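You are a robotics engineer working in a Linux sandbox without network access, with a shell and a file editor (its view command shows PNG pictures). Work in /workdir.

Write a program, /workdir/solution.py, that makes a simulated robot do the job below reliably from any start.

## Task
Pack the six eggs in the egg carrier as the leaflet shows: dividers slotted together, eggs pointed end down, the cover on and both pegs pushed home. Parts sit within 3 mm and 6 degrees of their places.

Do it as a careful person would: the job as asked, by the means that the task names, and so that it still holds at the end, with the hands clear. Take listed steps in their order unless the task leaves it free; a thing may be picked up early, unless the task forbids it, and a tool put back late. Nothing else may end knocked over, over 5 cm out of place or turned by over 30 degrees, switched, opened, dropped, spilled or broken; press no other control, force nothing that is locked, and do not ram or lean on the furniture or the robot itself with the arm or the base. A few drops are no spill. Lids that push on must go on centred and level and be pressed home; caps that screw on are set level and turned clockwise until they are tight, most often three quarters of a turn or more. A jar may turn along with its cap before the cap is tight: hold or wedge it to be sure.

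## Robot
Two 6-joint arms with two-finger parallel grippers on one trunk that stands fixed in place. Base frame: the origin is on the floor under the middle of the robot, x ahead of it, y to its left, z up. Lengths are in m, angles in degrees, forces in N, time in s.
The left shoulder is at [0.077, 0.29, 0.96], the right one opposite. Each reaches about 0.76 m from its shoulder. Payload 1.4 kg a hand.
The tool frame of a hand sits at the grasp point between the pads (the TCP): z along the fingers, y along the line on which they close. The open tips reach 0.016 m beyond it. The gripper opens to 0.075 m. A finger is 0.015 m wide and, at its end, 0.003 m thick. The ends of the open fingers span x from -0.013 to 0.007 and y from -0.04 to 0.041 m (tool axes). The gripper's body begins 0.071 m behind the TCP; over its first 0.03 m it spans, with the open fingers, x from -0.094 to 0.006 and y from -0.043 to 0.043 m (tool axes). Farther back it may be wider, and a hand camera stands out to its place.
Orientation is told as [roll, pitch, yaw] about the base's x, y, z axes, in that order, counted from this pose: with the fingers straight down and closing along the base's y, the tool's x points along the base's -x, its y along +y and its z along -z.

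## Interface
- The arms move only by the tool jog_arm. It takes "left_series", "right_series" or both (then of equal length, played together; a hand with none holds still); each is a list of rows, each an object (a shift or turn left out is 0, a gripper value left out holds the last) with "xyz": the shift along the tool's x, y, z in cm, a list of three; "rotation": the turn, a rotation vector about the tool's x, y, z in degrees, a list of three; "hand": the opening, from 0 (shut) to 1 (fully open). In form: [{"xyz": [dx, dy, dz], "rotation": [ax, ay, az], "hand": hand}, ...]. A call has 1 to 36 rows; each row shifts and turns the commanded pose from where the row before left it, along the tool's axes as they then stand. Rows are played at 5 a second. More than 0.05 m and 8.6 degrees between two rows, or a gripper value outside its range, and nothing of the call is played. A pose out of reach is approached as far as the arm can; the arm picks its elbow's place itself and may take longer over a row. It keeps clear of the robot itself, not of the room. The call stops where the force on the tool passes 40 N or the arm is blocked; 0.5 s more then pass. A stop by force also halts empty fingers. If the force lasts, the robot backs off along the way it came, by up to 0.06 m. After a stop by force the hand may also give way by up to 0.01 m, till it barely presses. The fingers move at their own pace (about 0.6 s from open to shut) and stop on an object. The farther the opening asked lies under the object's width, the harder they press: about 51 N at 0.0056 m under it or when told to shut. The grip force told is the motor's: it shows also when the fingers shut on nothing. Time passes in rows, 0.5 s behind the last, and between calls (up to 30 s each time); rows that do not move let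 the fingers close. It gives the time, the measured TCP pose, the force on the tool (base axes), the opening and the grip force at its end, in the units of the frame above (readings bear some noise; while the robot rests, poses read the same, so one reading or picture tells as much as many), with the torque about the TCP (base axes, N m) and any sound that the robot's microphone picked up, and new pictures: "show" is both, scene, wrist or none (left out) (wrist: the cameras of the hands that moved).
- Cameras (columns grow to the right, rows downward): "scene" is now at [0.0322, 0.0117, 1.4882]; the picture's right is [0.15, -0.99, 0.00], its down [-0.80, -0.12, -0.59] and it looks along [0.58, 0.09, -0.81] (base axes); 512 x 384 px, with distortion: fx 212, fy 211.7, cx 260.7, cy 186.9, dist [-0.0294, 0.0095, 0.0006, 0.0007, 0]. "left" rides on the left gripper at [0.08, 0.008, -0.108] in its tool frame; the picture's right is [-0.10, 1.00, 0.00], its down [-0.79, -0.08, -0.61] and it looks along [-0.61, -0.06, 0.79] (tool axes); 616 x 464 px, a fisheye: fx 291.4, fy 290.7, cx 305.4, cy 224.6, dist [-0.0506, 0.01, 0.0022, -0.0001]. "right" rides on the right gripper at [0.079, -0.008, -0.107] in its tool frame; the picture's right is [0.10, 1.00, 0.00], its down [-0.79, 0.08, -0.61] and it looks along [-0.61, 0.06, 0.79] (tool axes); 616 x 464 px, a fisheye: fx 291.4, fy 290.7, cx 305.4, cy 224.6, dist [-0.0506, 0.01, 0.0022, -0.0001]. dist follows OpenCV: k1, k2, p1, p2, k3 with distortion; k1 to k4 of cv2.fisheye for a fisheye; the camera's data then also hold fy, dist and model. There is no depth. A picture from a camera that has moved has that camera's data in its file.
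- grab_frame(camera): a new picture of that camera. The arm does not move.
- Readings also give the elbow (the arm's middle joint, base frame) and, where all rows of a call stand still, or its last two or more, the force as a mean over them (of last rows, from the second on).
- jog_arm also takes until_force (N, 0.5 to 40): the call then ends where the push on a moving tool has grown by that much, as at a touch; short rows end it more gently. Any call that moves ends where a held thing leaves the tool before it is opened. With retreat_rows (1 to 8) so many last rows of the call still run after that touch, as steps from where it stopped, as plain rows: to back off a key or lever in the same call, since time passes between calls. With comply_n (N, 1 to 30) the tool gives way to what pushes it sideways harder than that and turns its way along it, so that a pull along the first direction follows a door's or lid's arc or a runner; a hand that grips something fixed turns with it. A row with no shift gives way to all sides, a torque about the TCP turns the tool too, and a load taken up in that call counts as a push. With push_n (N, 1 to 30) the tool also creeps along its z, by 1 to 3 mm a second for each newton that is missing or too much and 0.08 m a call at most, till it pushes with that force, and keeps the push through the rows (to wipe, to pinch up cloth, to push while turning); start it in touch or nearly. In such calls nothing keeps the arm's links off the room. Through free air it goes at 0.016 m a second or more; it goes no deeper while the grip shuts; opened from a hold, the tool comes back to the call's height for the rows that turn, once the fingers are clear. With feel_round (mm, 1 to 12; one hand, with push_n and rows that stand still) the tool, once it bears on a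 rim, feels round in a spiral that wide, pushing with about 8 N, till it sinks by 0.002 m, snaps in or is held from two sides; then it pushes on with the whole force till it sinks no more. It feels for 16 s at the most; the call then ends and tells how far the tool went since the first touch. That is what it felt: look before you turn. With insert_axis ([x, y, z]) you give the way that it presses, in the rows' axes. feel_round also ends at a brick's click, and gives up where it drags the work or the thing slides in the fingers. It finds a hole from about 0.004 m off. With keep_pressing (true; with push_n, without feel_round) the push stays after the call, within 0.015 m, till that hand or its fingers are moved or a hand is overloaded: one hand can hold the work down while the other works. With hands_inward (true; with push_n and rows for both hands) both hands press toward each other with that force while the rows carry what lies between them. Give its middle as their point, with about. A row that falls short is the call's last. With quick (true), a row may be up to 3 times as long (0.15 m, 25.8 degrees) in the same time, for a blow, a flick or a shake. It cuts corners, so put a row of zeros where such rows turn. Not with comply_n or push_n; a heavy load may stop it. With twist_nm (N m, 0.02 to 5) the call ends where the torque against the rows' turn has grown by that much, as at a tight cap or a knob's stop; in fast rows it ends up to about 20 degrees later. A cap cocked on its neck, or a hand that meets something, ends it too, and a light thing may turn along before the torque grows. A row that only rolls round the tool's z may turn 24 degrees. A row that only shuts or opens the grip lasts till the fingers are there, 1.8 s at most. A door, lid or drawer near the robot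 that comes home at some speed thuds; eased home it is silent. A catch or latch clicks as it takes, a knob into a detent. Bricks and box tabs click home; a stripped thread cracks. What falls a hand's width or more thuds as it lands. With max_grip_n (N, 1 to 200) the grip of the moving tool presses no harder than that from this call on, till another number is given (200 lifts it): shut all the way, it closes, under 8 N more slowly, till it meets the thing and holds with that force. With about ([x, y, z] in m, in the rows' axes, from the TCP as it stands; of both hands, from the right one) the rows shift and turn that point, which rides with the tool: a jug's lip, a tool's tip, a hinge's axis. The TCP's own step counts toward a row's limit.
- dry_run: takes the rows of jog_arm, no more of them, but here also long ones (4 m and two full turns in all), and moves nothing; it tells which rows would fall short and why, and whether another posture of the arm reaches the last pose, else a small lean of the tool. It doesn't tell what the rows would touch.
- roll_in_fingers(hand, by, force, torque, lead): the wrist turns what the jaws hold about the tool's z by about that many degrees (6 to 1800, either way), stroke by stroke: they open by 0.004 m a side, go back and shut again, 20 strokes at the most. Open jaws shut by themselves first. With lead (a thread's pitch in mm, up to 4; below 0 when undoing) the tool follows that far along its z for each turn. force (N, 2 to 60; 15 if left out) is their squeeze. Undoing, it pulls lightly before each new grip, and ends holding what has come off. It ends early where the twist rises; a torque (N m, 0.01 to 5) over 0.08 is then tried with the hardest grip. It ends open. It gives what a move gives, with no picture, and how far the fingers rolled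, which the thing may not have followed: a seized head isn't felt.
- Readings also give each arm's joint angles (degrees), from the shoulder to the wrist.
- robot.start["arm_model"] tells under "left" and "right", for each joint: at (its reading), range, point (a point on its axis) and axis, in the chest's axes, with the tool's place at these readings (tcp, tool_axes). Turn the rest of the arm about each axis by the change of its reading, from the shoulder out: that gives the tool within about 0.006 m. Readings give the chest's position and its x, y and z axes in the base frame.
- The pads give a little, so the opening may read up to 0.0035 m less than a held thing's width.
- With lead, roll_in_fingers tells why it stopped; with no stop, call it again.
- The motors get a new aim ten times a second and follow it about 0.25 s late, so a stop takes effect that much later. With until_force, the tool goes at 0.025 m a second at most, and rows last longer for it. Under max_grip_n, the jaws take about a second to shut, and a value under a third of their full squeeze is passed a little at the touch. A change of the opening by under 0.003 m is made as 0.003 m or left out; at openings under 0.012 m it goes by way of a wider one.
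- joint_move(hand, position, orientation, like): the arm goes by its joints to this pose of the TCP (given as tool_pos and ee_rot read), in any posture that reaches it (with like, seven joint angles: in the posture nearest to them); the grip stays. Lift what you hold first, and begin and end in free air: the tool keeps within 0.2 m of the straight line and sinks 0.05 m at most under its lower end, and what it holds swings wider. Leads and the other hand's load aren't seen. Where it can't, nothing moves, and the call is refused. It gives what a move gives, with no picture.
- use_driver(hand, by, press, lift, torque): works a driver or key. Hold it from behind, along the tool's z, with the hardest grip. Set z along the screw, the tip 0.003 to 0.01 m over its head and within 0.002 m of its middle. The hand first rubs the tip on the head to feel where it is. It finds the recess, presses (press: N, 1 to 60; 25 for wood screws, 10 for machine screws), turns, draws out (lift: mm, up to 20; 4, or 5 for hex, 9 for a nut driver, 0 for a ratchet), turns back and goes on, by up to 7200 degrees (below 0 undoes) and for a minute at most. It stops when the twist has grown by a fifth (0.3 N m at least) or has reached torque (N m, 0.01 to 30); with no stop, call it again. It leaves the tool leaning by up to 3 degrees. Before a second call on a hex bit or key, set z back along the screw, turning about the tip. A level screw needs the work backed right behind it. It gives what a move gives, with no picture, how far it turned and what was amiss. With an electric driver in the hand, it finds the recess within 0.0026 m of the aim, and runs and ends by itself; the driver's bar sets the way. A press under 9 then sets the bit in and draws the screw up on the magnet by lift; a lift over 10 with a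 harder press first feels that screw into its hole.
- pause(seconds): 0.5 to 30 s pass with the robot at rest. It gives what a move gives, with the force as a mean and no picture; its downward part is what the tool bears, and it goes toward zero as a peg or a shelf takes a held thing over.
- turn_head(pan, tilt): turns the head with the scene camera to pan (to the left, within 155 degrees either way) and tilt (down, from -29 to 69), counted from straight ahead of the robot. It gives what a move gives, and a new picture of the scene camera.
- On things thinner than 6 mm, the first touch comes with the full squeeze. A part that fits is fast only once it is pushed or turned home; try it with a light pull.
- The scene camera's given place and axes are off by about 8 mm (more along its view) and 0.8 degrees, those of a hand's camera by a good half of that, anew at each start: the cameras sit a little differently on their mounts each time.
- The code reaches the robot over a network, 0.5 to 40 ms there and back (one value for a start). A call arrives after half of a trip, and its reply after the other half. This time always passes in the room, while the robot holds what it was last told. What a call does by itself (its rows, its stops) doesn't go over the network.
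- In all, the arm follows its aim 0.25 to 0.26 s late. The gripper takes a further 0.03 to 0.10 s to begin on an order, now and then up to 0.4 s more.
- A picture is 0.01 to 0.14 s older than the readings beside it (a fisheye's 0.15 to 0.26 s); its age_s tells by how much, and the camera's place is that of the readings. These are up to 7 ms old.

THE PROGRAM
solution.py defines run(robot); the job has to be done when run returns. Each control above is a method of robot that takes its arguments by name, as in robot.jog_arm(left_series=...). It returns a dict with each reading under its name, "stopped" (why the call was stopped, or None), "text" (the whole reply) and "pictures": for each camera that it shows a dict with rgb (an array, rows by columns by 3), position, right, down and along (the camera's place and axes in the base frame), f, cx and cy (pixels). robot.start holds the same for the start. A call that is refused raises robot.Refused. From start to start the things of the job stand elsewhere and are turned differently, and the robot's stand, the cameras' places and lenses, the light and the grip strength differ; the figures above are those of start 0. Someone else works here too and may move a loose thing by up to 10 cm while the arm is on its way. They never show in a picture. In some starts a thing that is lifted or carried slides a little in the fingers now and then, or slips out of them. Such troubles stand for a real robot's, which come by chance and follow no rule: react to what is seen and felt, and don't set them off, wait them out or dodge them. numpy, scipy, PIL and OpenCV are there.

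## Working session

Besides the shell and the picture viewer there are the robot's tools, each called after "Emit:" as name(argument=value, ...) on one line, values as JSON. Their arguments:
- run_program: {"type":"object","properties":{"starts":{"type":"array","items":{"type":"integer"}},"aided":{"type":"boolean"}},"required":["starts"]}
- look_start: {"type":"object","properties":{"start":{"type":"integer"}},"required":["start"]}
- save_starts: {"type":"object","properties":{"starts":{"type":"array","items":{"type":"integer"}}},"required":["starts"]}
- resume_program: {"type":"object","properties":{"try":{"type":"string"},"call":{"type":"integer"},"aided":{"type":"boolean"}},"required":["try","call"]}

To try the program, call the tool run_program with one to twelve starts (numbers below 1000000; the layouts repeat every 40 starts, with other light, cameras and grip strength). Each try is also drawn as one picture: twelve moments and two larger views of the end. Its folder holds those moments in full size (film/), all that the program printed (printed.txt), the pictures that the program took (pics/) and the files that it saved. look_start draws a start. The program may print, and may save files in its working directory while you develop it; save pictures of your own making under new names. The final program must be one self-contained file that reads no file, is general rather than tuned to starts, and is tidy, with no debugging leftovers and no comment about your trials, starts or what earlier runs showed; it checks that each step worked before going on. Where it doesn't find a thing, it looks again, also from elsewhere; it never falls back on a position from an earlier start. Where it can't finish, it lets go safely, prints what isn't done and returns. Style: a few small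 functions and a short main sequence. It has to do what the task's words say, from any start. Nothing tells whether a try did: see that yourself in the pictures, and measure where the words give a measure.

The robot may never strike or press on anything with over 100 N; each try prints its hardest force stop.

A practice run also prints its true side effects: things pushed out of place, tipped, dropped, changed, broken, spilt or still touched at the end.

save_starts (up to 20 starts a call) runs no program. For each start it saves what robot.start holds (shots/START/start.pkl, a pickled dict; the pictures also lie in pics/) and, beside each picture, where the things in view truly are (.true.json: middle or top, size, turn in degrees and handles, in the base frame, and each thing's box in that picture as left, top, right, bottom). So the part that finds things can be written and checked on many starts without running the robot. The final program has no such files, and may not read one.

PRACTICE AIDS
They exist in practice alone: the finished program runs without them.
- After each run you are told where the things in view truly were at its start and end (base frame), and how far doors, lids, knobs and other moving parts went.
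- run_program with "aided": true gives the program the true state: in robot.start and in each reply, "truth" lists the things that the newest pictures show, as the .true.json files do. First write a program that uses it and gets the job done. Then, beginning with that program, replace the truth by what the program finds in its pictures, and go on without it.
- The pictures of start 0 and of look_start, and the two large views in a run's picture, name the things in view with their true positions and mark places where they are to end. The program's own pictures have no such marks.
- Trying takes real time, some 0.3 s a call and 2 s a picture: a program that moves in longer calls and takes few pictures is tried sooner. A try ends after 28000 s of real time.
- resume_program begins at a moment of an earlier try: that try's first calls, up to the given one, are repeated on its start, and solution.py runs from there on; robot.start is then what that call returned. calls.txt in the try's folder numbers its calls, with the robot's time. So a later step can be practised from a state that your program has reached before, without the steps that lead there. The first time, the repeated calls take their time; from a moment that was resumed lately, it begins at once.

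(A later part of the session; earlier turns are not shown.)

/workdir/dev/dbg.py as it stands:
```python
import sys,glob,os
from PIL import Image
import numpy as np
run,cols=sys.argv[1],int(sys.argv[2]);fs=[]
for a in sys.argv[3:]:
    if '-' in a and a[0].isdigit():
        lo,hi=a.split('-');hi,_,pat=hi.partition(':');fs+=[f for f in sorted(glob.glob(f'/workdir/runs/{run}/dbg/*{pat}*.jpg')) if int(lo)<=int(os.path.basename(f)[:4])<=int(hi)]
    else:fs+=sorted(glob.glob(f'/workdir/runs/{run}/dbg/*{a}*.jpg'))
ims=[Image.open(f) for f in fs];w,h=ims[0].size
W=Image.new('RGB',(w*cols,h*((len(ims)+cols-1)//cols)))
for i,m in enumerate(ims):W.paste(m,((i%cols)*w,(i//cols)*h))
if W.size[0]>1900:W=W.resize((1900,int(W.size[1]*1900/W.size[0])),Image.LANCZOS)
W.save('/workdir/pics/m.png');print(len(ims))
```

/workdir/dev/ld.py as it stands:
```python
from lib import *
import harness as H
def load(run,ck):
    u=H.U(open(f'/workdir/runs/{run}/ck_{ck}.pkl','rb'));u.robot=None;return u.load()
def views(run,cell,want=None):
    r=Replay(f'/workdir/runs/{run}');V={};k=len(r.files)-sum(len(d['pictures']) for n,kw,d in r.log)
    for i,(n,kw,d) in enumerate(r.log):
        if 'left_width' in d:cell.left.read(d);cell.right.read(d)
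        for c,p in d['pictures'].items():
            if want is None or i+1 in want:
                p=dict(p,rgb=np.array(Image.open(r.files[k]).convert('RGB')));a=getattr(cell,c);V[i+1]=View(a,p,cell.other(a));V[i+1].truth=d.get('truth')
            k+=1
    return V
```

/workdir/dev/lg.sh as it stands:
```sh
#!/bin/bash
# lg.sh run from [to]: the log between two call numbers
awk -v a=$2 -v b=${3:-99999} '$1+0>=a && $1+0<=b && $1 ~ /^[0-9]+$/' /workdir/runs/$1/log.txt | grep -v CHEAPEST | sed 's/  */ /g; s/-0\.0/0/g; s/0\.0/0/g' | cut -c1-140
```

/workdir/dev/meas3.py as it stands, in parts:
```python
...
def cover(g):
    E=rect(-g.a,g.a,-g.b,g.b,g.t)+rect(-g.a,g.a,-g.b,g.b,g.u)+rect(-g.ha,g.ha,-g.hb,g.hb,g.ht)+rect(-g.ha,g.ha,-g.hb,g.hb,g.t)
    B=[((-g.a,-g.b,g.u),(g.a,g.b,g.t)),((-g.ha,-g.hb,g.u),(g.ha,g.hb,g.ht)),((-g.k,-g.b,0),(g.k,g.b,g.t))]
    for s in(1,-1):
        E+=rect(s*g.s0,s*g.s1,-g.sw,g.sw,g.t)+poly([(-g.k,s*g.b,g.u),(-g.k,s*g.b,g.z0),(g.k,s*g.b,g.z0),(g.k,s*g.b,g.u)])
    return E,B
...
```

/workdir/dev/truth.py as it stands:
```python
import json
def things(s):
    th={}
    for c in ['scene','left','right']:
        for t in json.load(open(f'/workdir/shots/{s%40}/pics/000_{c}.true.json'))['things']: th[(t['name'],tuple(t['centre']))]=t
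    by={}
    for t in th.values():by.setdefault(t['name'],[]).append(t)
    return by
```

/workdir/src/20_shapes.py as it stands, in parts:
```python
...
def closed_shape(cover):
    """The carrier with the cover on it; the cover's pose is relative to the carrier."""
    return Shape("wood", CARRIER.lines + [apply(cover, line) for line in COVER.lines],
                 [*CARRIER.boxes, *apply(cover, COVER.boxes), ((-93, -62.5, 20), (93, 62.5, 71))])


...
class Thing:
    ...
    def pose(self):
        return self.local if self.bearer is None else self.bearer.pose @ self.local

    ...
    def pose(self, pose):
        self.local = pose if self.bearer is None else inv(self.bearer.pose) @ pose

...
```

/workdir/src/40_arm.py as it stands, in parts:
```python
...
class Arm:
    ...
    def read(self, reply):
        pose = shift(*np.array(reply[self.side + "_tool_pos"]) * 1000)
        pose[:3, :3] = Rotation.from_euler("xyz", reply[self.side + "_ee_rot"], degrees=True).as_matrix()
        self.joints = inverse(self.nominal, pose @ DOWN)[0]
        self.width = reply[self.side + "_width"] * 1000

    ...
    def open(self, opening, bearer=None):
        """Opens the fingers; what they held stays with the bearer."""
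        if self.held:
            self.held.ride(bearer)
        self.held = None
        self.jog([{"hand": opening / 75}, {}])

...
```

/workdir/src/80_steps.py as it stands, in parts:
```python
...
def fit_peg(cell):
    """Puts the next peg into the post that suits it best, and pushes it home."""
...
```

```bash
cd /workdir; for s in 5 6 7 8 9 10 11 12 13 14 15 16; do echo "== $s"; grep -A3 "APPROACH divider" runs/033_start$s/log.txt | grep -E "travel l|see l rack" | sed 's/  */ /g; s/-0\.0/0/g' | awk '/travel/{q=$0; sub(/.*q /,"",q)} /see/{print q, $5,$7,$8,$9,$10,$11,$12}' | head -3; done
```

```text
== 5
[ 5. 55. 55. 65. 11. 81.] 0.82 [-1.2 -0.3 0.4 0.0 0.1 -0.1]
[ -3. 72. 29. 76. 1. -91.] 0.75 [9.7 0.5 3.5 0.4 -0.1 0]
[ -3. 68. 29. 73. 2. -91.] 0.86 [-0.1 0.2 -0.8 -0.2 -0.1 0.1]
== 6
[10. 65. 36. 77. 11. 77.] 0.80 [-3.8 -0.2 -0.5 -0.1 0.1 -0.1]
[ 3. 66. 36. 69. 1. -95.] 0.81 [1.7 1.4 0.4 0 0 0.1]
[11. 68. 39. 54. 7. 75.] 0.97 [0.4 1.5 0.3 -0.4 0.2 0.2]
== 7
[11. 49. 67. 63. 11. 79.] 0.78 [-5.0 1.9 0.2 0 0.1 0.1]
[ 3. 63. 42. 76. 1. -92.] 0.75 [1.0 0.8 1.0 0 -0.1 0.2]
[ 3. 71. 28. 75. 1. -92.] 0.75 [1.7 2.0 0.8 -0.2 -0.3 0.0]
== 8
[13. 38. 88. 54. 8. 71.] 0.81 [-1.8 2.1 0.6 0.1 0.2 0.3]
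[18. 53. 61. 67. -1. 67.] 0.84 [-1.1 -0.4 0.6 0.2 0.2 0.3]
[ 4. 64. 41. 78. -1. -99.] 0.80 [-0.1 2.4 1.2 0 -0.4 0.3]
== 9
[ 7. 44. 76. 56. 7. 82.] 0.91 [-1.2 1.1 1.4 0.1 0.2 -0.2]
[ -1. 58. 52. 69. -2. -90.] 0.90 [0.3 2.8 0.9 0 -0.3 0.3]
[ -1. 69. 32. 73. -1. -90.] 0.92 [1.8 2.5 1.6 -0.3 -0.2 0.1]
== 10
[ 6. 44. 76. 56. 10. 86.] 0.87 [-3.8 2.5 0.0 0 0.1 0.2]
[ -2. 55. 56. 65. -0. -87.] 0.84 [1.8 2.6 -0.1 0 -0.2 0.3]
[ -2. 72. 27. 76. 1. -86.] 0.84 [6.2 1.1 1.6 -0.1 -0.2 0.1]
== 11
[17. 72. 23. 81. 7. 74.] 0.70 [-4.5 2.3 0.1 0.1 0.9 0.7]
[ 10. 69. 32. 72. -4. -98.] 0.81 [1.1 1.0 0.7 0.1 -0.2 -0.1]
[14. 66. 40. 49. 13. 74.] 0.95 [0.3 1.3 0.1 -0.5 0.1 0.3]
== 12
[18. 49. 67. 59. 10. 71.] 0.85 [-2.9 1.6 1.4 0.1 0.1 0.4]
[ 9. 60. 47. 71. 0. -100.] 0.83 [0.4 0.2 0.7 0.1 -0.2 -0.1]
[ 9. 70. 29. 74. 1. -99.] 0.86 [1.6 1.4 0.4 -0.2 -0.1 0.1]
== 13
[17. 66. 38. 71. 10. 75.] 0.86 [-0.6 0.8 1.4 0.2 0 -0.1]
[ 9. 74. 24. 77. -0. -97.] 0.85 [7.4 1.1 2.5 0.0 -0.1 0.0]
== 14
[ 24. 29. 102. 44. 7. 67.] 0.85 [-1.7 2.3 1.0 0.3 0.2 0.1]
[27. 44. 77. 58. -1. 64.] 0.85 [-1.0 0.4 0.6 0.2 0.1 0.2]
[24. 56. 56. 67. -1. 67.] 0.81 [0.0 -0.1 0.9 0.1 -0.3 0.1]
== 15
[ -2. 35. 92. 53. -10. -87.] 0.81 [-0.6 0.1 0.4 0.3 0.1 -0.1]
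[ -8. 48. 71. 62. -0. -82.] 0.85 [-0.3 1.3 0.8 -0.1 -0.2 0.1]
[ 5. 62. 44. 74. -0. 85.] 0.90 [-0.8 1.3 1.0 0.0 0.1 0.2]
== 16
[26. 45. 75. 57. 10. 62.] 0.90 [-1.2 0.0 1.2 0.3 0.3 0.2]
[ 16. 52. 63. 67. 1. -107.] 0.89 [-0.5 2.1 0.8 -0.1 -0.2 0.2]
[ 14. 67. 33. 79. 1. -106.] 0.91 [0.8 2.2 0.5 -0.4 -0.2 0.1]
```

```bash
cd /workdir; cat > dev/j1.py <<'E'
from ld import *
run=sys.argv[1];cell=load(run,2);arm=cell.left
st,log=pickle.load(open(f'/workdir/runs/{run}/rec.pkl','rb'))
print(arm.root,arm.offsets,arm.mount[:3,3])
for c in map(int,sys.argv[2:]):
    d=log[c-2][2];arm.read(d);print(c,np.array(d['left_joint angles'])[[0,1,3,4,5,6]],arm.joints.round(1),arm.pose[:3,3].round(1),d['left_force'])
E
python3 dev/j1.py 033_start13 237 250 263 274 284; python3 dev/j1.py 033_start5 224 249; python3 dev/dbg.py 033_start13 3 237-284:rack
```

```text
[ 68.49 301.05 962.38] [-0.01  0.14  0.3   1.87 -0.23 -2.21] [  86.1     9.26 -110.65]
237 [ -9.1  73.1  23.6  76.4  90.  -97. ] [  9.1  73.   23.6  76.4  -0.1 -97. ] [604.6 430.  828.5] [3.2, 0.0, 0.1]
250 [ -9.3  77.1  21.5  74.9  90.2 -97. ] [  9.3  77.   21.6  74.9   0.2 -97. ] [607.6 432.9 802.1] [-3.7, -0.8, -1.6]
263 [ -9.1  76.4  25.5  69.3  90.3 -96.9] [  9.2  76.4  25.4  69.4   0.3 -96.9] [617.3 433.6 792.2] [-2.6, -0.2, 0.3]
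274 [ -8.8  79.3  22.   72.5  90.6 -96.8] [  8.8  79.4  21.7  72.7   0.6 -96.7] [609.9 430.2 780.9] [-9.3, -2.0, -0.1]
284 [ -8.9  82.2  17.1  74.7  90.5 -96.7] [  8.9  81.6  18.3  74.2   0.4 -96.8] [609.9 430.1 775.9] [-0.2, 0.7, -0.9]
[ 73.25 305.01 964.27] [ 0.43  0.44  0.46  2.83 -1.3   3.45] [  74.08   10.3  -105.81]
224 [  2.6  72.4  29.   75.8  91.1 -91.3] [ -2.6  72.5  28.8  76.    1.1 -91.4] [593.2 328.8 808.3] [0.9, -0.1, -2.3]
249 [  2.7  68.3  28.7  73.4  91.7 -91.4] [ -2.7  68.2  28.8  73.4   1.7 -91.4] [614.6 328.6 847.2] [4.7, -0.6, 0.2]
5
```

View /workdir/pics/m.png

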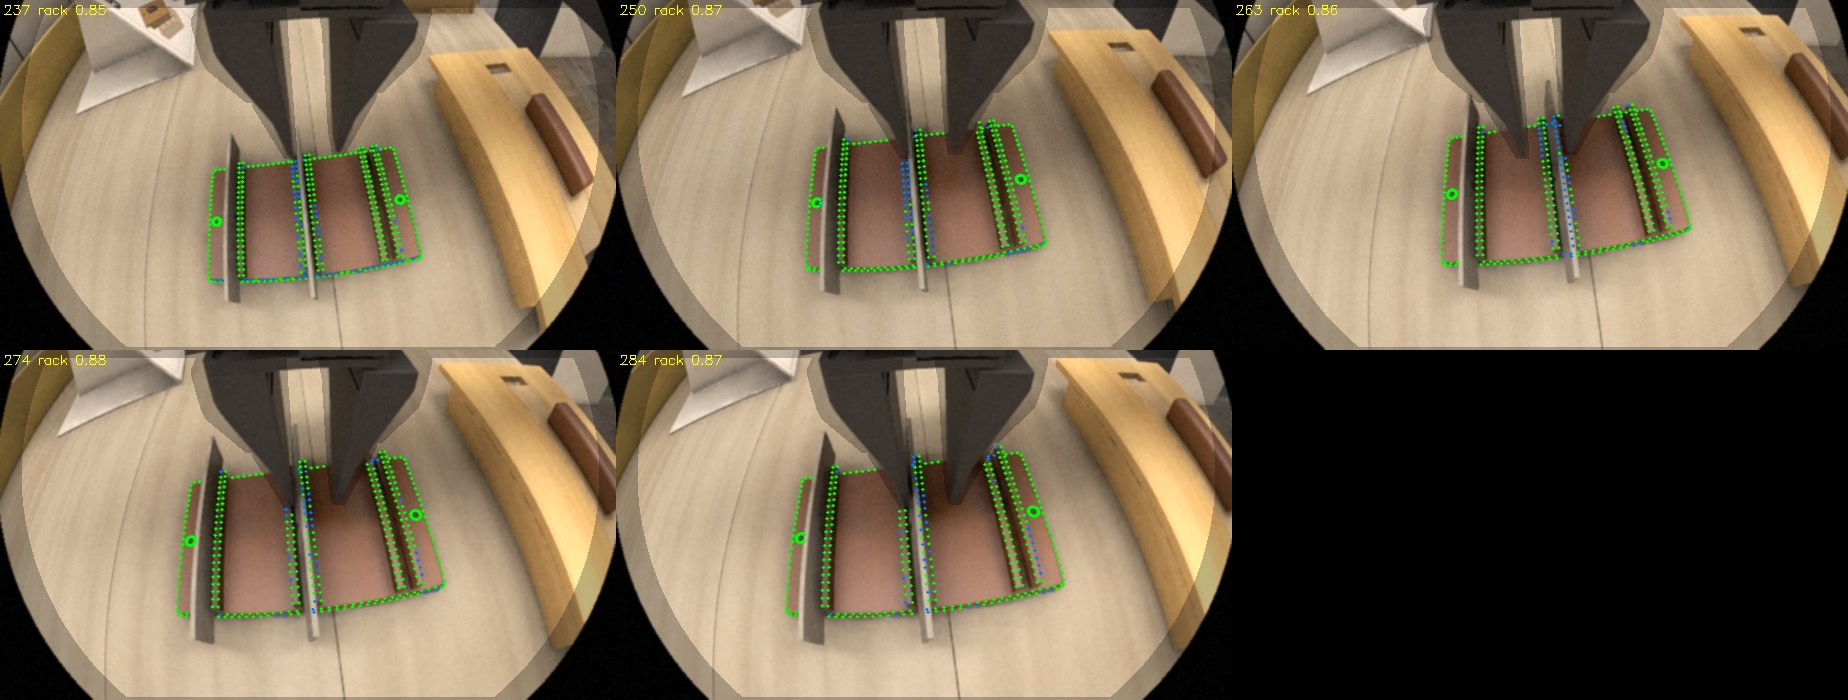

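```bash
cd /workdir; ls runs/033_start15 | head -30 | tr '\n' ' '; cat > dev/h1.py <<'E'
from ld import *
import resource
cell=load('033_start15',13);cell.carrier.shape=closed_shape(cell.cover.local)
t=time.time()
class Stop(Exception):pass
class Rb:
    def __getattr__(s,n):raise Stop(n)
cell.robot=cell.left.robot=cell.right.robot=Rb()
try:fit_peg(cell)
except Stop as e:print(e)
print(time.time()-t,resource.getrusage(0).ru_maxrss/1e3)
E
timeout 300 python3 dev/h1.py; free -m; df -h /workdir | tail -1; du -sh runs; dmesg 2>/dev/null | tail -3
```

```text
calls.txt ck_1.pkl ck_10.pkl ck_11.pkl ck_12.pkl ck_13.pkl ck_2.pkl ck_3.pkl ck_4.pkl ck_5.pkl ck_6.pkl ck_7.pkl ck_8.pkl ck_9.pkl dbg film film.png log.txt pics printed.txt solution.py jog_arm
15.117113828659058 1599.192
               total        used        free      shared  buff/cache   available
Mem:            3984         578        3301          13         337        3406
Swap:              0           0           0
/dev/vda        252G  3.3G   78G   5% /
1.8G	runs
```

```bash
cd /workdir; cat > dev/ev.py <<'E'
"""ev.py RUN..: sudden moves of things that no hand is near, and slips in the hand"""
from lib import *
for run in sys.argv[1:]:
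    if not os.path.exists(f'/workdir/runs/{run}/rec.pkl'):continue
    st,log=pickle.load(open(f'/workdir/runs/{run}/rec.pkl','rb'));known={};tools=None;touched={};print('==',run)
    for i,(n,k,d) in enumerate(log):
        if 'left_width' in d:
            tools=[np.array(d[s+'_tool_pos'])*1000 for s in('left','right')]
            for key,p in known.items():
                if min(norm(p-t) for t in tools)<(150 if key[0] in('egg carrier','carrier cover') else 70):touched[key]=i
        if n!='grab_frame':continue
        for t in d.get('truth') or []:
            p=np.array(t['centre'])*1000;same=[q for q in known if q[0]==t['name']]
            cnt={'brown egg':6,'locking peg':2,'short divider':2}.get(t['name'],1)
            if same and min(norm(known[q]-p) for q in same)<6:known[min(same,key=lambda q:norm(known[q]-p))]=p;continue
            if len(same)<cnt:known[(t['name'],len(same))]=p;continue
            seen=[np.array(u['centre'])*1000 for u in d['truth'] if u['name']==t['name']]
            free=[q for q in same if min(norm(known[q]-s) for s in seen)>6] or same
            q=max(free,key=lambda q:(touched.get(q,-99)>i-25,-norm(known[q]-p)))
            if touched.get(q,-99)<i-25:print(' call',i+1,'t%.0f'%log[i-1][2].get('time_s',0),q,known[q],'->',p,'tilt',t['tilt'])
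            known[q]=p
E
python3 dev/ev.py $(ls runs | grep -E "033|019") | cut -c1-150
```

```text
== 019_start1
== 019_start2
 call 100 t129 ('egg carrier', 0) [479. 166. 791.] -> [332.  92. 791.] tilt 0
== 019_start3
== 019_start4
 call 415 t422 ('long divider', 0) [399.  85. 772.] -> [354.  64. 772.] tilt 0
 call 415 t422 ('short divider', 0) [399.  54. 772.] -> [406. 181. 772.] tilt 88
== 019_start5
== 019_start6
== 033_start10
== 033_start11
== 033_start12
== 033_start13
== 033_start14
== 033_start16
 call 849 t828 ('long divider', 0) [337. 141. 772.] -> [343. 154. 772.] tilt 0
 call 849 t828 ('short divider', 0) [337. 171. 772.] -> [342. 185. 772.] tilt 0
 call 849 t828 ('short divider', 1) [338. 110. 772.] -> [344. 123. 772.] tilt 0
 call 849 t828 ('brown egg', 0) [368. 203. 774.] -> [372. 217. 774.] tilt 1
 call 849 t828 ('brown egg', 1) [307. 203. 774.] -> [310. 215. 774.] tilt 0
 call 849 t828 ('brown egg', 2) [369. 141. 774.] -> [374. 155. 774.] tilt 0
 call 849 t828 ('brown egg', 3) [306. 140. 774.] -> [311. 153. 774.] tilt 10
== 033_start5
== 033_start6
== 033_start7
== 033_start8
== 033_start9
```

```bash
cd /workdir; dev/lg.sh 033_start15 715 800 | cut -c1-130; python3 dev/dbg.py 033_start15 3 745-775
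```

```text
 715 see r carrier 0.90 moved [0.5 -0.5 0.2 0.1 -0.1 0]
 715 => egg [-0.6 -30.9 17.4] ypr [-165.0 0.1 0.1] grip [10.1 0.1 41.6] F [1.2 0.4 -1.0]
 720 slide r 5 calls way [-0.2 -0.5 -11.5] err [-0.1 0.5 0.2 0 -0.2 -0.1] lead [1.7 1.8 -2.3]
 722 see r carrier 0.89 moved [-0.8 0.3 -0.5 0.1 -0.1 0]
 722 => egg [-0.4 -30.2 6.8] ypr [-165.1 0.1 -0.1] grip [10 0.1 41.6] F [-0.1 -0.7 -0.5]
 731 slide r 7 calls way [0 0 45.0] err [0.4 -0.1 0.1 0 0 0] lead [2.3 2.0 2.5]
 733 see r carrier 0.89 moved [0.7 -0.1 0.6 -0.2 0.3 -0.1]
 733 see r egg 0.74 moved [-0.5 -1.3 -0.7 0 0 0]
 733 => egg [0.8 -30.9 6.3] ypr [-165.0 0.1 -0.2] F [-0.3 0 -0.9]
 733 APPROVE egg
 733 CHECKPOINT 9
 733 ##### egg 5 of 6
 733 APPROACH egg
 734 travel r [370.4 -367.8 835.3] q [-14. 15. 120. 37. -9. -58.]
 736 see r egg 0.84 moved [-1.4 -3.7 0.5 0 0 0]
 743 slide r 7 calls way [-1.2 -6.0 -31.7] err [0.1 -0.1 0.3 0 -0.1 0.1] lead [-0.9 -0.1 -3.4]
 745 see r egg 0.87 moved [-0.2 -0.2 0.5 -0.1 0 0]
 750 slide r 5 calls way [0.1 -2.3 -21.7] err [-0.3 -0.5 0.1 0.1 0 0.1] lead [-0.5 0.3 -3.7]
 752 see r egg 0.75 moved [0 0.5 0.5 -0.1 0 0]
 754 shut r 41.9
 757 slide r 3 calls way [0 0 20] err [0 -0.8 -0.5 -0.1 0 -0.1] lead [2.3 0.4 1.2]
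 757 PUT
 758 FAILED in travel : the right arm was stopped: stopped in row 9 (right hand): the held thing left the tool; the commanded pose
 758 RECOVER
 758 PUT
 760 travel r [360.7 -63.7 846.3] q [ 39. 27. 100. 43. 11. 51.]
 762 see r carrier 0.89 moved [0.4 -0.5 -0.7 0 -0.2 0]
 762 see r egg 0.16 moved [0.4 4.3 -13.2 0 -0.1 0]
 762 FAILED in inspect : the egg is not where it was
 762 RECOVER
 771 slide r 7 calls way [0 0 45.0] err [-0.1 0.3 -0.4 0 0 0.1] lead [0.8 1.8 3.3]
 771 REFIND egg
 772 travel r [291.6 -65.3 1035.2] q [ 47. 7. 84. 72. -10. -36.]
 775 travel r [329.6 -124.7 1035.2] q [33. 5. 86. 72. 11. 35.]
 778 travel r [260 -320 990] q [ -5. -17. 116. 69. 2. 6.]
 779 travel l [290 420 1000] q [ 27. -3. 103. 70. -6. -25.]
 782 travel l [370 400 990] q [ 21. -4. 109. 47. -10. -18.]
 785 travel l [400 160 1000] q [-24. 3. 101. 46. 7. 12.]
 788 travel l [290 130 1000] q [-35. 3. 97. 70. 5. 25.]
 791 travel l [260 420 990] q [ 29. -7. 109. 70. -5. -28.]
 792 travel r [280 -130 1000] q [ 37. -0. 99. 70. -5. -36.]
 795 travel r [400 -110 1000] q [ 34. 4. 99. 44. -14. -24.]
 798 travel r [400 -310 990] q [ -2. -8. 114. 39. 2. 2.]
4
```

View /workdir/pics/m.png

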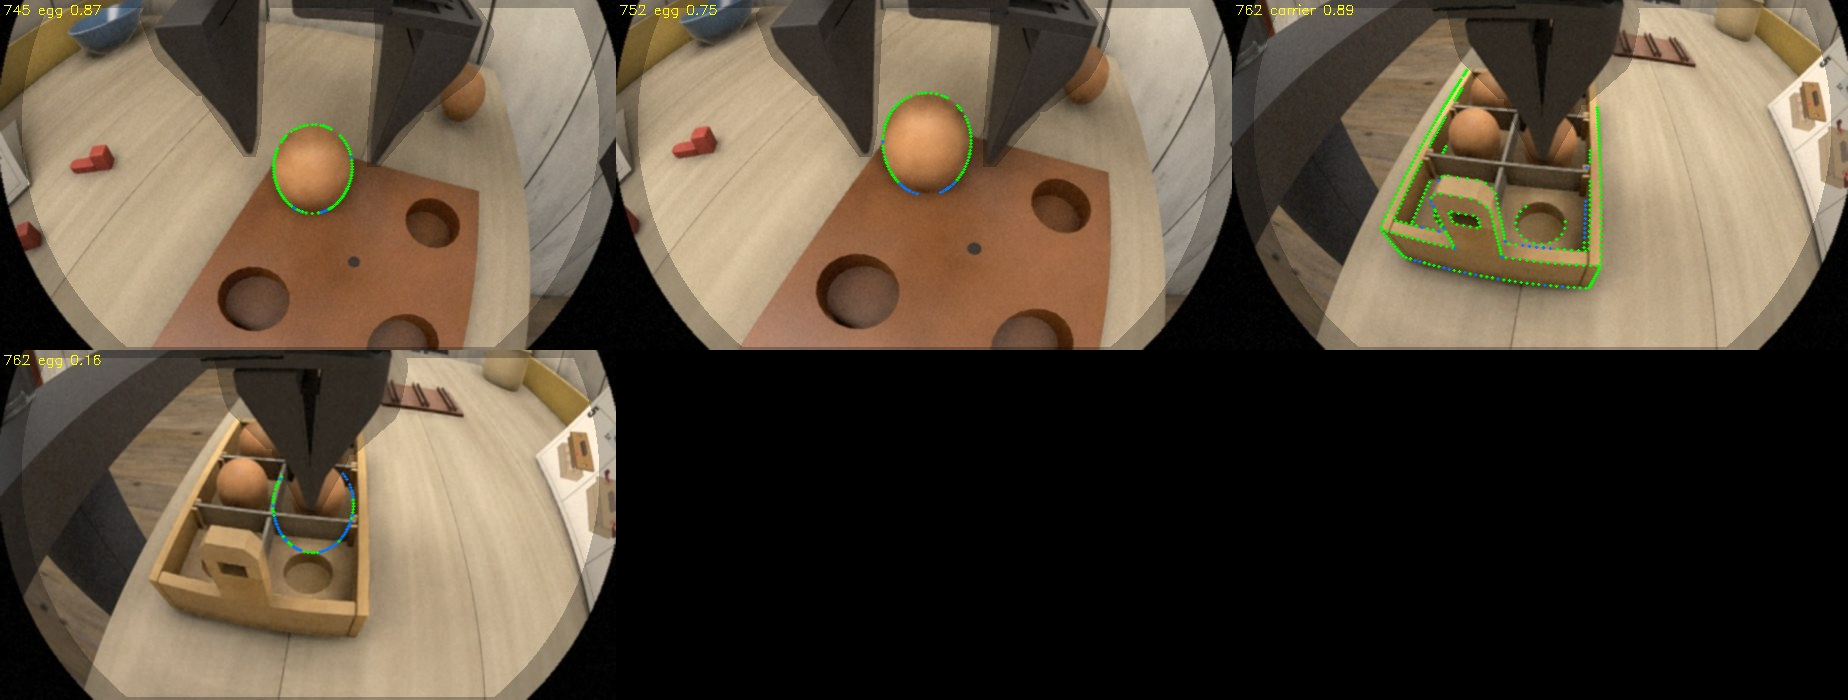

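```bash
cd /workdir; dev/lg.sh 033_start15 798 900 | grep -v slide | cut -c1-130 | head -40; python3 dev/dbg.py 033_start15 3 800-900:egg; sed -n 756,760p runs/033_start15/calls.txt
```

```text
 798 travel r [400 -310 990] q [ -2. -8. 114. 39. 2. 2.]
 801 travel r [290 -320 1000] q [ -5. -12. 110. 68. 2. 5.]
 803 APPROACH egg
 804 travel r [367.1 -382.8 837.1] q [-14. 15. 120. 36. 11. 60.]
 806 see r egg 0.75 moved [-1.6 -0.4 0.9 0 0.1 0]
 814 see r egg 0.80 moved [0.6 1.7 -0.5 0 0.1 0]
 823 see r egg 0.86 moved [-0.4 -0.7 0.2 0 0.1 0]
 825 shut r 41.6
 828 PUT
 829 travel r [360.8 -64.1 845.1] q [ 39. 27. 101. 42. 11. 51.]
 831 see r carrier 0.90 moved [-0.1 0.3 0.3 -0.1 0 0.1]
 831 see r egg 0.87 moved [0 -0.9 0.5 0 0 0]
 831 => egg [62.8 31.3 64.5] ypr [134.8 0 0.3] grip [6.8 0 40.4] F [-0.5 -0.6 0.8]
 839 see r carrier 0.86 moved [-0.5 0 -0.6 0 0 0.1]
 839 => egg [62.5 30.9 48.4] ypr [135.0 0.3 0.1] grip [6.8 0 40.4] F [-1.0 -0.6 -0.7]
 854 see r carrier 0.80 moved [-0.6 -0.1 0.1 0 0.2 0.1]
 854 => egg [62.1 31.5 17.5] ypr [134.9 0 -0.3] grip [6.9 0.1 40.4] F [-0.4 -1.3 -0.1]
 864 see r carrier 0.83 moved [0.2 -0.3 -0.5 -0.1 0.1 -0.1]
 864 => egg [61.5 31.0 7.2] ypr [135.2 -0.2 0] grip [6.8 0.1 40.4] F [-0.6 0.3 3.6]
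 875 see r carrier 0.87 moved [0.8 0.2 0.9 0.1 -0.3 0]
 875 see r egg 0.82 moved [-0.3 -0.4 -1.2 0.1 0 0]
 875 => egg [62.2 31.0 6.3] ypr [135.1 -0.2 0] F [-0.1 -0.3 -0.3]
 875 APPROVE egg
 875 CHECKPOINT 10
 875 ##### egg 6 of 6
 875 APPROACH egg
 877 travel r [284.6 -502.2 826.6] q [-40. 10. 129. 29. -18. -63.]
 879 see r egg 0.90 moved [-3.3 -2.4 1.9 0 0 0]
 887 see r egg 0.91 moved [-0.4 0.7 1.1 -0.1 0 0]
 897 see r egg 0.90 moved [0.5 1.0 0.7 -0.1 0 0]
8
756 734.6 s jog_arm
757 735.3 s jog_arm
758 737.7 s jog_arm
759 746.0 s jog_arm
760 747.3 s jog_arm
```

View /workdir/pics/m.png

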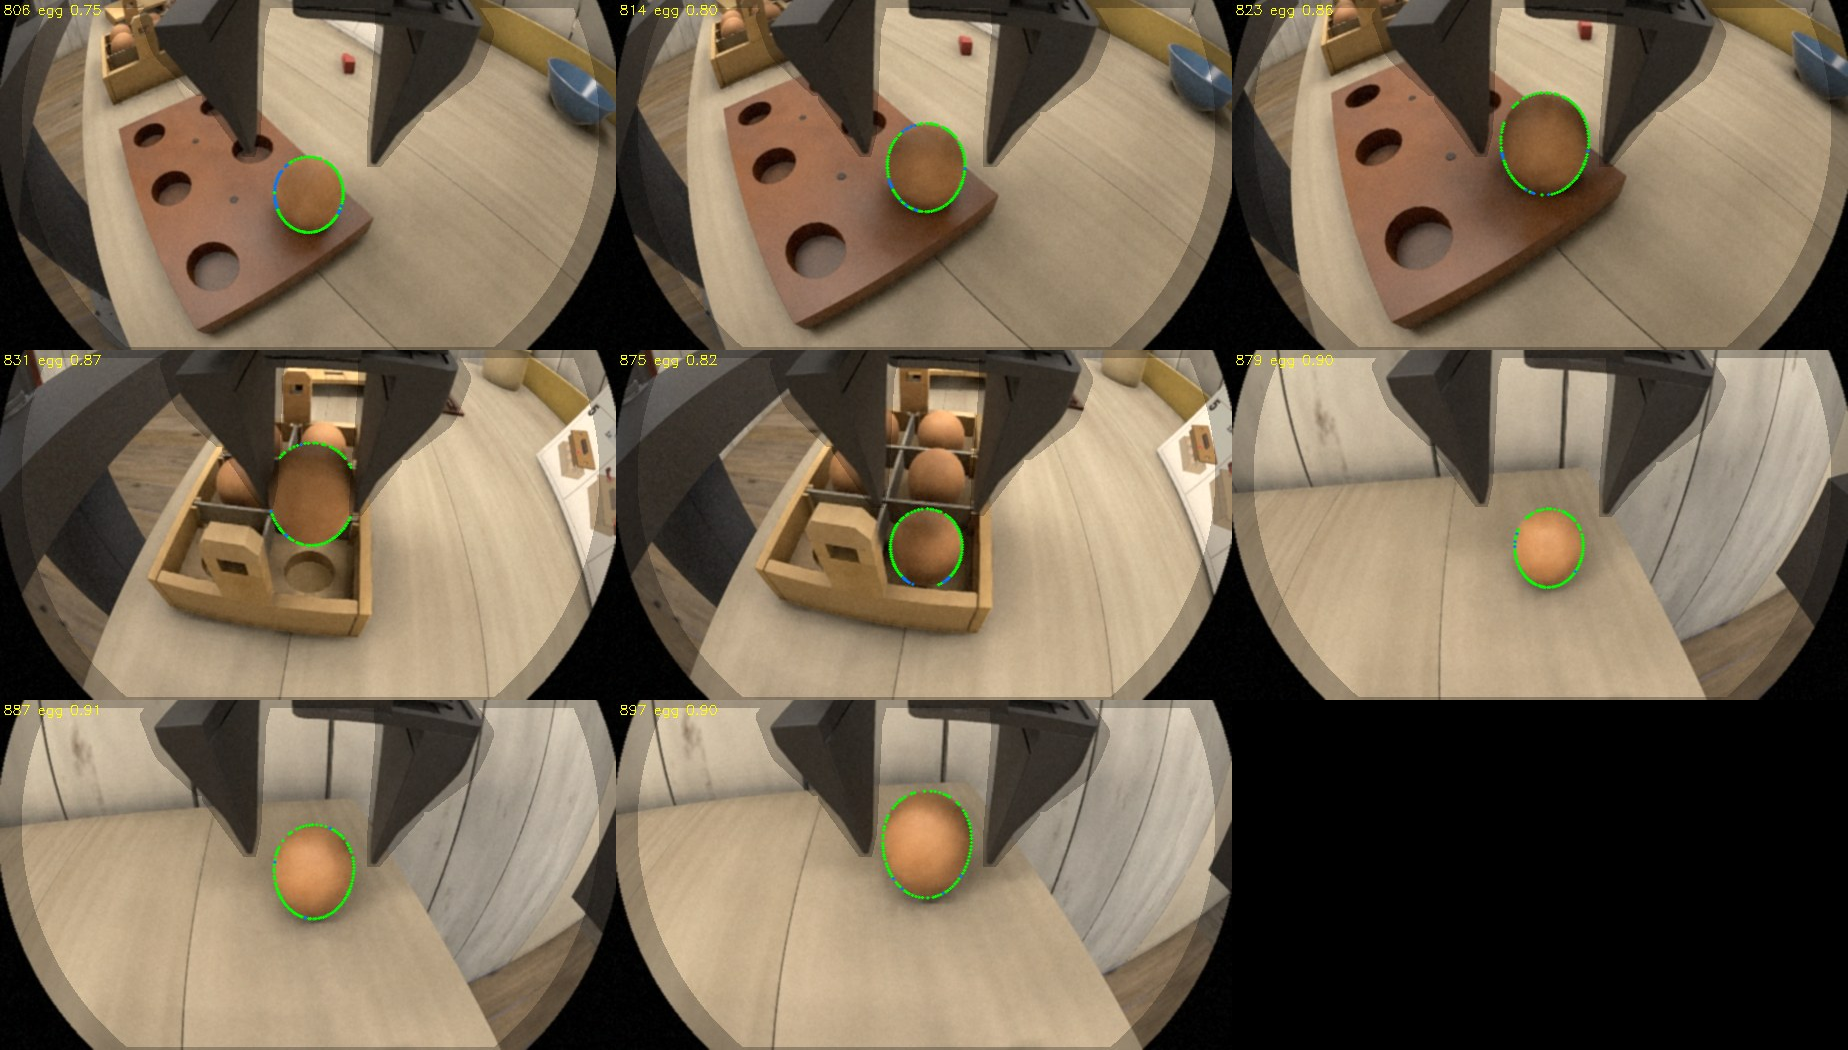

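```bash
cd /workdir; wc -l src/*.py; ls; cat src/40_arm.py
```

```text
  117 src/10_geometry.py
  221 src/20_shapes.py
  310 src/30_vision.py
  112 src/40_arm.py
  143 src/50_cell.py
  153 src/60_survey.py
  215 src/70_handling.py
  213 src/80_steps.py
   36 src/90_main.py
 1520 total
dev
pics
runs
shots
solution.py
src
start0
tab.py


# ---------------------------------------------------------------- arms

def corners(low, high, counts):
    return np.array(list(product(*(np.linspace(a, b, n) for a, b, n in zip(low, high, counts)))))


# The gripper's body, the wrist behind it and the camera, in the tool frame.
HOUSINGS = [corners((-94, -43, -101), (6, 43, -71), (5, 5, 2)), corners((-80, -36, -230), (-8, 36, -110), (2, 2, 4)),
            corners((58, -22, -126), (95, 22, -92), (3, 3, 3))]
LIMITS = np.array([(-140, -85, 6, -86, -80, -114), (140, 115, 172, 86, 80, 114)], float)


class Arm:
    """One arm. Its motors' readings plus the offsets, counted from its root, give the tool's true pose."""

    def __init__(self, robot, side):
        self.robot, self.side, g = robot, side, 1 if side == "left" else -1
        self.root = self.nominal = np.array([60.0, 300.0 * g, 960.0])
        self.offsets, self.lead, self.white, self.held, self.span = np.zeros(6), np.zeros(6), None, None, 0.0
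        self.mount = shift(80, 7.9 * g, -107.4)
        self.mount[:3, :3] = Rotation.from_matrix(
            [[-0.0976 * g, -0.7871, -0.6091], [0.9952, -0.0772 * g, -0.0598 * g], [0, -0.612, 0.7908]]).as_matrix()
        self.read(robot.start)
        self.command = forward(self.nominal, self.joints)

    def read(self, reply):
        pose = shift(*np.array(reply[self.side + "_tool_pos"]) * 1000)
        pose[:3, :3] = Rotation.from_euler("xyz", reply[self.side + "_ee_rot"], degrees=True).as_matrix()
        self.joints = inverse(self.nominal, pose @ DOWN)[0]
        self.width = reply[self.side + "_width"] * 1000

    def tool_at(self, joints):
        return forward(self.root, joints + self.offsets)

    @property
    def pose(self):
        return self.tool_at(self.joints)

    def jog(self, rows, **options):
        for first in range(0, len(rows), 36):
            reply = self.robot.jog_arm(**{self.side + "_series": rows[first:first + 36]}, **options)
            self.read(reply)
            if reply["stopped"]:
                self.command, self.lead = forward(self.nominal, self.joints), np.zeros(6)
                raise Failed(f"the {self.side} arm was stopped: {reply['stopped']}")

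    def play(self, tools, opening=None):
        """Takes the tool through the poses, one to a row; the opening is in mm."""
        rows = []
        for joints in inverse(self.root, np.array(tools))[0]:
            aim = nudged(forward(self.nominal, np.clip(joints - self.offsets, *LIMITS)), self.lead)
            way = between(self.command, aim)
            count = int(max(norm(way[:3]) / 45, norm(way[3:]) / 8)) + 1
            for _ in range(count):
                step = to_step(inv(self.command) @ nudged(self.command, way / count))
                self.command = nudged(self.command, way / count)
                rows.append({"xyz": (step[:3] / 10).tolist(), "rotation": step[3:].tolist()})
        if opening is not None:
            rows[0]["hand"] = opening / 75
        self.jog(rows)

    def slide(self, goal, step=5.0, within=0.8, tries=6, most=12.0):
        """Moves the tool straight to the goal, leading the soft joints by their error. Returns what is left of the way."""
        start, limit = self.pose, np.repeat([most, most / 6], 3)
        way = between(start, goal)
        count = int(max(norm(way[:3]), 2 * norm(way[3:])) / step) + 1
        for i in range(1, count + tries + 1):
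            aim = nudged(start, way * min(i / count, 1))
            self.play([aim])
            error = between(self.pose, aim)
            if i >= count and norm(error * (1, 1, 0.7, 1, 1, 0.7)) < within:
                break
            self.lead = np.clip(self.lead + 0.65 * error, -limit, limit)
        return norm(error[:3])

    def relax(self):
        """Stops pressing on whatever the tool touches."""
        self.lead = np.zeros(6)
        self.play([self.pose])

    def open(self, opening, bearer=None):
        """Opens the fingers; what they held stays with the bearer."""
        if self.held:
            self.held.ride(bearer)
        self.held = None
        self.jog([{"hand": opening / 75}, {}])

    def shut(self, force):
        self.jog([{"hand": 0.0}, {}, {}, {}], max_grip_n=force)

    def hold(self, thing):
        self.held, self.span = thing, self.width
        thing.ride(self)

    def has_dropped(self):
        return self.held is not None and self.width < 0.5 * self.span

    def strain(self, tools):
        """What it costs to take up each tool pose; 1000 or more if it is out of reach."""
        joints, spare = inverse(self.root, tools)
        room = np.minimum(joints - self.offsets - LIMITS[0], LIMITS[1] - joints + self.offsets).min(-1)
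        return 30 / np.maximum(spare - 1, 0.01) + 12 / np.maximum(room, 0.01)

    def spheres(self, tools):
        """Centres and radii of spheres that enclose the hand and the forearm."""
        elbow, wrist, _ = (link[..., None, :3, 3] for link in links(self.root, inverse(self.root, tools)[0]))
        forearm = elbow + (wrist - elbow) * np.array([0, 0.35, 0.7, 1])[:, None]
        hand = apply(tools, np.array([(-4, 0, 0), (-15, 25, -50), (-15, -25, -50), (-55, 0, -80), (-44, 0, -165),
                                      (75, 0, -115), (15, 0, -110)], float))
        return np.concatenate([hand, forearm], -2), np.array([32, 40, 40, 58, 55, 36, 35, 55, 50, 50, 55])
```

```bash
cd /workdir; cat src/50_cell.py
```

```text
# ---------------------------------------------------------------- looking and planning

def aimed(yaw, pitch, roll=0.0):
    """Tool orientation(s): fingers down, the camera behind them seen along the yaw, then pitched forward."""
    return turn("z", yaw) @ turn("y", -np.asarray(pitch)) @ turn("x", roll) @ DOWN


def options(*ranges):
    """Every combination of the ranges' values, as one array for each range."""
    return np.array(list(product(*ranges)), float).T


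def level(pose, height=0.0):
    """The pose set level at a height over the table, with its place and heading kept."""
    return flat(pose[0, 3], pose[1, 3], heading(pose), height)


def raised(tools, lift):
    """Tool poses drawn back, half upward and half along the fingers."""
    return shift(z=lift / 2) @ tools @ shift(z=-lift / 2)


def bearing(arm, point):
    x, y = np.asarray(point)[:2] - arm.root[:2]
    return np.degrees(np.arctan2(y, x))


def evenly(root, nodes, step):
    """Tool poses along nodes given as joint angles, in rows of at most about that step that start and end gently."""
    fine = np.concatenate([np.linspace(a, b, 12, endpoint=False) for a, b in zip(nodes, nodes[1:])] + [nodes[-1:]])
    tools = forward(root, fine)
    ways = between(tools[:-1], tools[1:])
    length = np.r_[0, np.cumsum(np.maximum(norm(ways[:, :3], axis=1) / step, norm(ways[:, 3:], axis=1) / 6.5) + 1e-9)]
    ticks = np.linspace(0, 1, int(1.25 * length[-1]) + 3)
    eased = length[-1] * (ticks - 0.1 * np.sin(2 * np.pi * ticks))
    return forward(root, np.stack([np.interp(eased, length, column) for column in fine.T], 1))


class Cell:
    """The two arms and all that is known to stand on the table."""

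    def __init__(self, robot):
        self.robot, self.deck = robot, Thing("deck", DECK, np.eye(4))
        self.things, self.carrier = [self.deck], None
        self.arms = self.left, self.right = Arm(robot, "left"), Arm(robot, "right")

    def other(self, arm):
        return self.right if arm is self.left else self.left

    def all(self, name):
        return [thing for thing in self.things if thing.name == name]

    def free_arms(self):
        return [arm for arm in self.arms if not arm.held]

    def riders(self, bearer):
        return [thing for thing in self.things if thing.bearer is bearer]

    def loose(self, name):
        return [thing for thing in self.all(name) if not thing.seated]

    def vacant(self, name, seats):
        """The seats that none of the things of that name has taken yet."""
        taken = [thing.local[:3, 3] for thing in self.all(name) if thing.seated]
        return [seat for seat in seats if all(norm(seat[:3, 3] - place) > 20 for place in taken)]

    def look(self, *arms):
        """A picture from each of these arms, taken at rest."""
        reply = self.robot.pause(seconds=0.5)
        for arm in self.arms:
            arm.read(reply)
        return [View(arm, self.robot.grab_frame(camera=arm.side)["pictures"][arm.side], self.other(arm)) for arm in arms]

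    def distance(self, points, ignore=()):
        """How far each point is from the nearest thing, up to 40 mm."""
        gaps = np.full(points.shape[:-1], 40.0)
        for thing in self.things:
            if thing not in ignore:
                near = norm(points - thing.middle, axis=-1) < thing.shape.radius + 70
                gaps[near] = np.minimum(gaps[near], thing.distance(points[near]))
        return gaps

    def gap(self, arm, tools, width, ignore=(), load=False):
        """The clearance of the hand (and of its load) at each tool pose, up to 40 mm."""
        parts = fingers(width) + HOUSINGS
        if load and arm.held:
            parts.append(apply(arm.held.local, arm.held.shape.points[::len(arm.held.shape.points) // 60]))
        points, held = apply(tools, np.concatenate(parts)), [hand.held for hand in self.arms if hand in (arm, *ignore)]
        gaps = np.minimum(points[..., 2] - TABLE, self.distance(points, [*ignore, *held])).min(-1)
        mine, radii = arm.spheres(tools)
        trunk = np.maximum(mine[..., :7, 0] - 70, np.abs(mine[..., :7, 1]) - 400) - radii[:7]
        if self.other(arm) not in ignore:
            theirs = self.other(arm).spheres(self.other(arm).pose)[0]
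            gaps = np.minimum(gaps, (norm(mine[..., None, :] - theirs, axis=-1) - radii[:, None] - radii).min((-1, -2)))
        return np.minimum(gaps, trunk.min(-1))

    def cost(self, arm, tools, width, ignore=(), rise=0.0):
        """How awkward and how cramped each tool pose is, together with the way to it from that much higher."""
        costs = np.maximum(arm.strain(tools), arm.strain(raised(tools, rise)))
        able = costs < 1000
        if able.any():
            gaps = [self.gap(arm, raised(tools[able], up), width, [*ignore, self.other(arm)]) for up in (0, 25, 50)]
            costs[able] += 12 / np.maximum(np.min(gaps, 0) - 0.5, 0.01)
        return costs

    def travel(self, arm, goal, opening=None):
        """Takes the tool to the goal by the lowest way that is clear; a long way leads over the tallest part."""
        start, best = arm.pose, None
        width = max(arm.width, opening or 0)
        for height in (0, 130, 170, 210, 250)[int(norm(between(start, goal)[:2]) > 100):]:
            ends = [[shift(z=up) @ pose for up in np.linspace(0, max(TABLE + height - pose[2, 3], 0), 4)]
                    for pose in (start, goal)]
            nodes = np.clip(inverse(arm.root, np.array(ends[0] + ends[1][::-1]))[0] - arm.offsets, *LIMITS)
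            tools = evenly(arm.root, nodes + arm.offsets, 26 if arm.held else 36)
            gaps = self.gap(arm, tools, width, load=True)
            away = np.minimum(*(norm(tools[:, :2, 3] - pose[:2, 3], axis=1) for pose in (start, goal)))
            margin = (gaps - np.minimum(0.5 * away + min(gaps[0], gaps[-1], 20) - 2, 25)).min()
            if best is None or margin > best[0]:
                best = margin, tools
            if margin >= 0:
                break
        if best[0] < -20:
            raise Failed(f"no clear way for the {arm.side} arm")
        arm.lead = np.zeros(6)
        arm.play(best[1][1:], opening)

    def park(self, arm):
        goal = flat(260, 420 if arm is self.left else -320, 0, 250) @ aimed(0, 10)
        if norm(between(arm.pose, goal)) > 30:
            self.travel(arm, goal)

    def watch(self, arm, target, azimuth=None, elevation=65, distance=270):
        """Aims a hand's camera at a point, from as near the wished direction and distance as it can."""
        azimuth = bearing(arm, target) if azimuth is None else azimuth
        yaw, up, far = options(azimuth + np.arange(-90, 91, 15), range(25, 91, 8), distance + np.arange(-30, 121, 30))
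        tools = shift(*target) @ aimed(yaw, 90 - up) @ shift(z=-far) @ turn("y", 15.0) @ shift(*-arm.mount[:3, 3])
        costs = arm.strain(tools) + 200 / np.maximum(self.gap(arm, tools, 75) - 15, 0.01)
        costs += ((yaw - azimuth) / 25) ** 2 + ((up - elevation) / 12) ** 2 + ((far - distance) / 50) ** 2
        if costs.min() >= 1000:
            raise Failed(f"the {arm.side} camera cannot be aimed there")
        self.travel(arm, tools[costs.argmin()], None if arm.held else 75)
```

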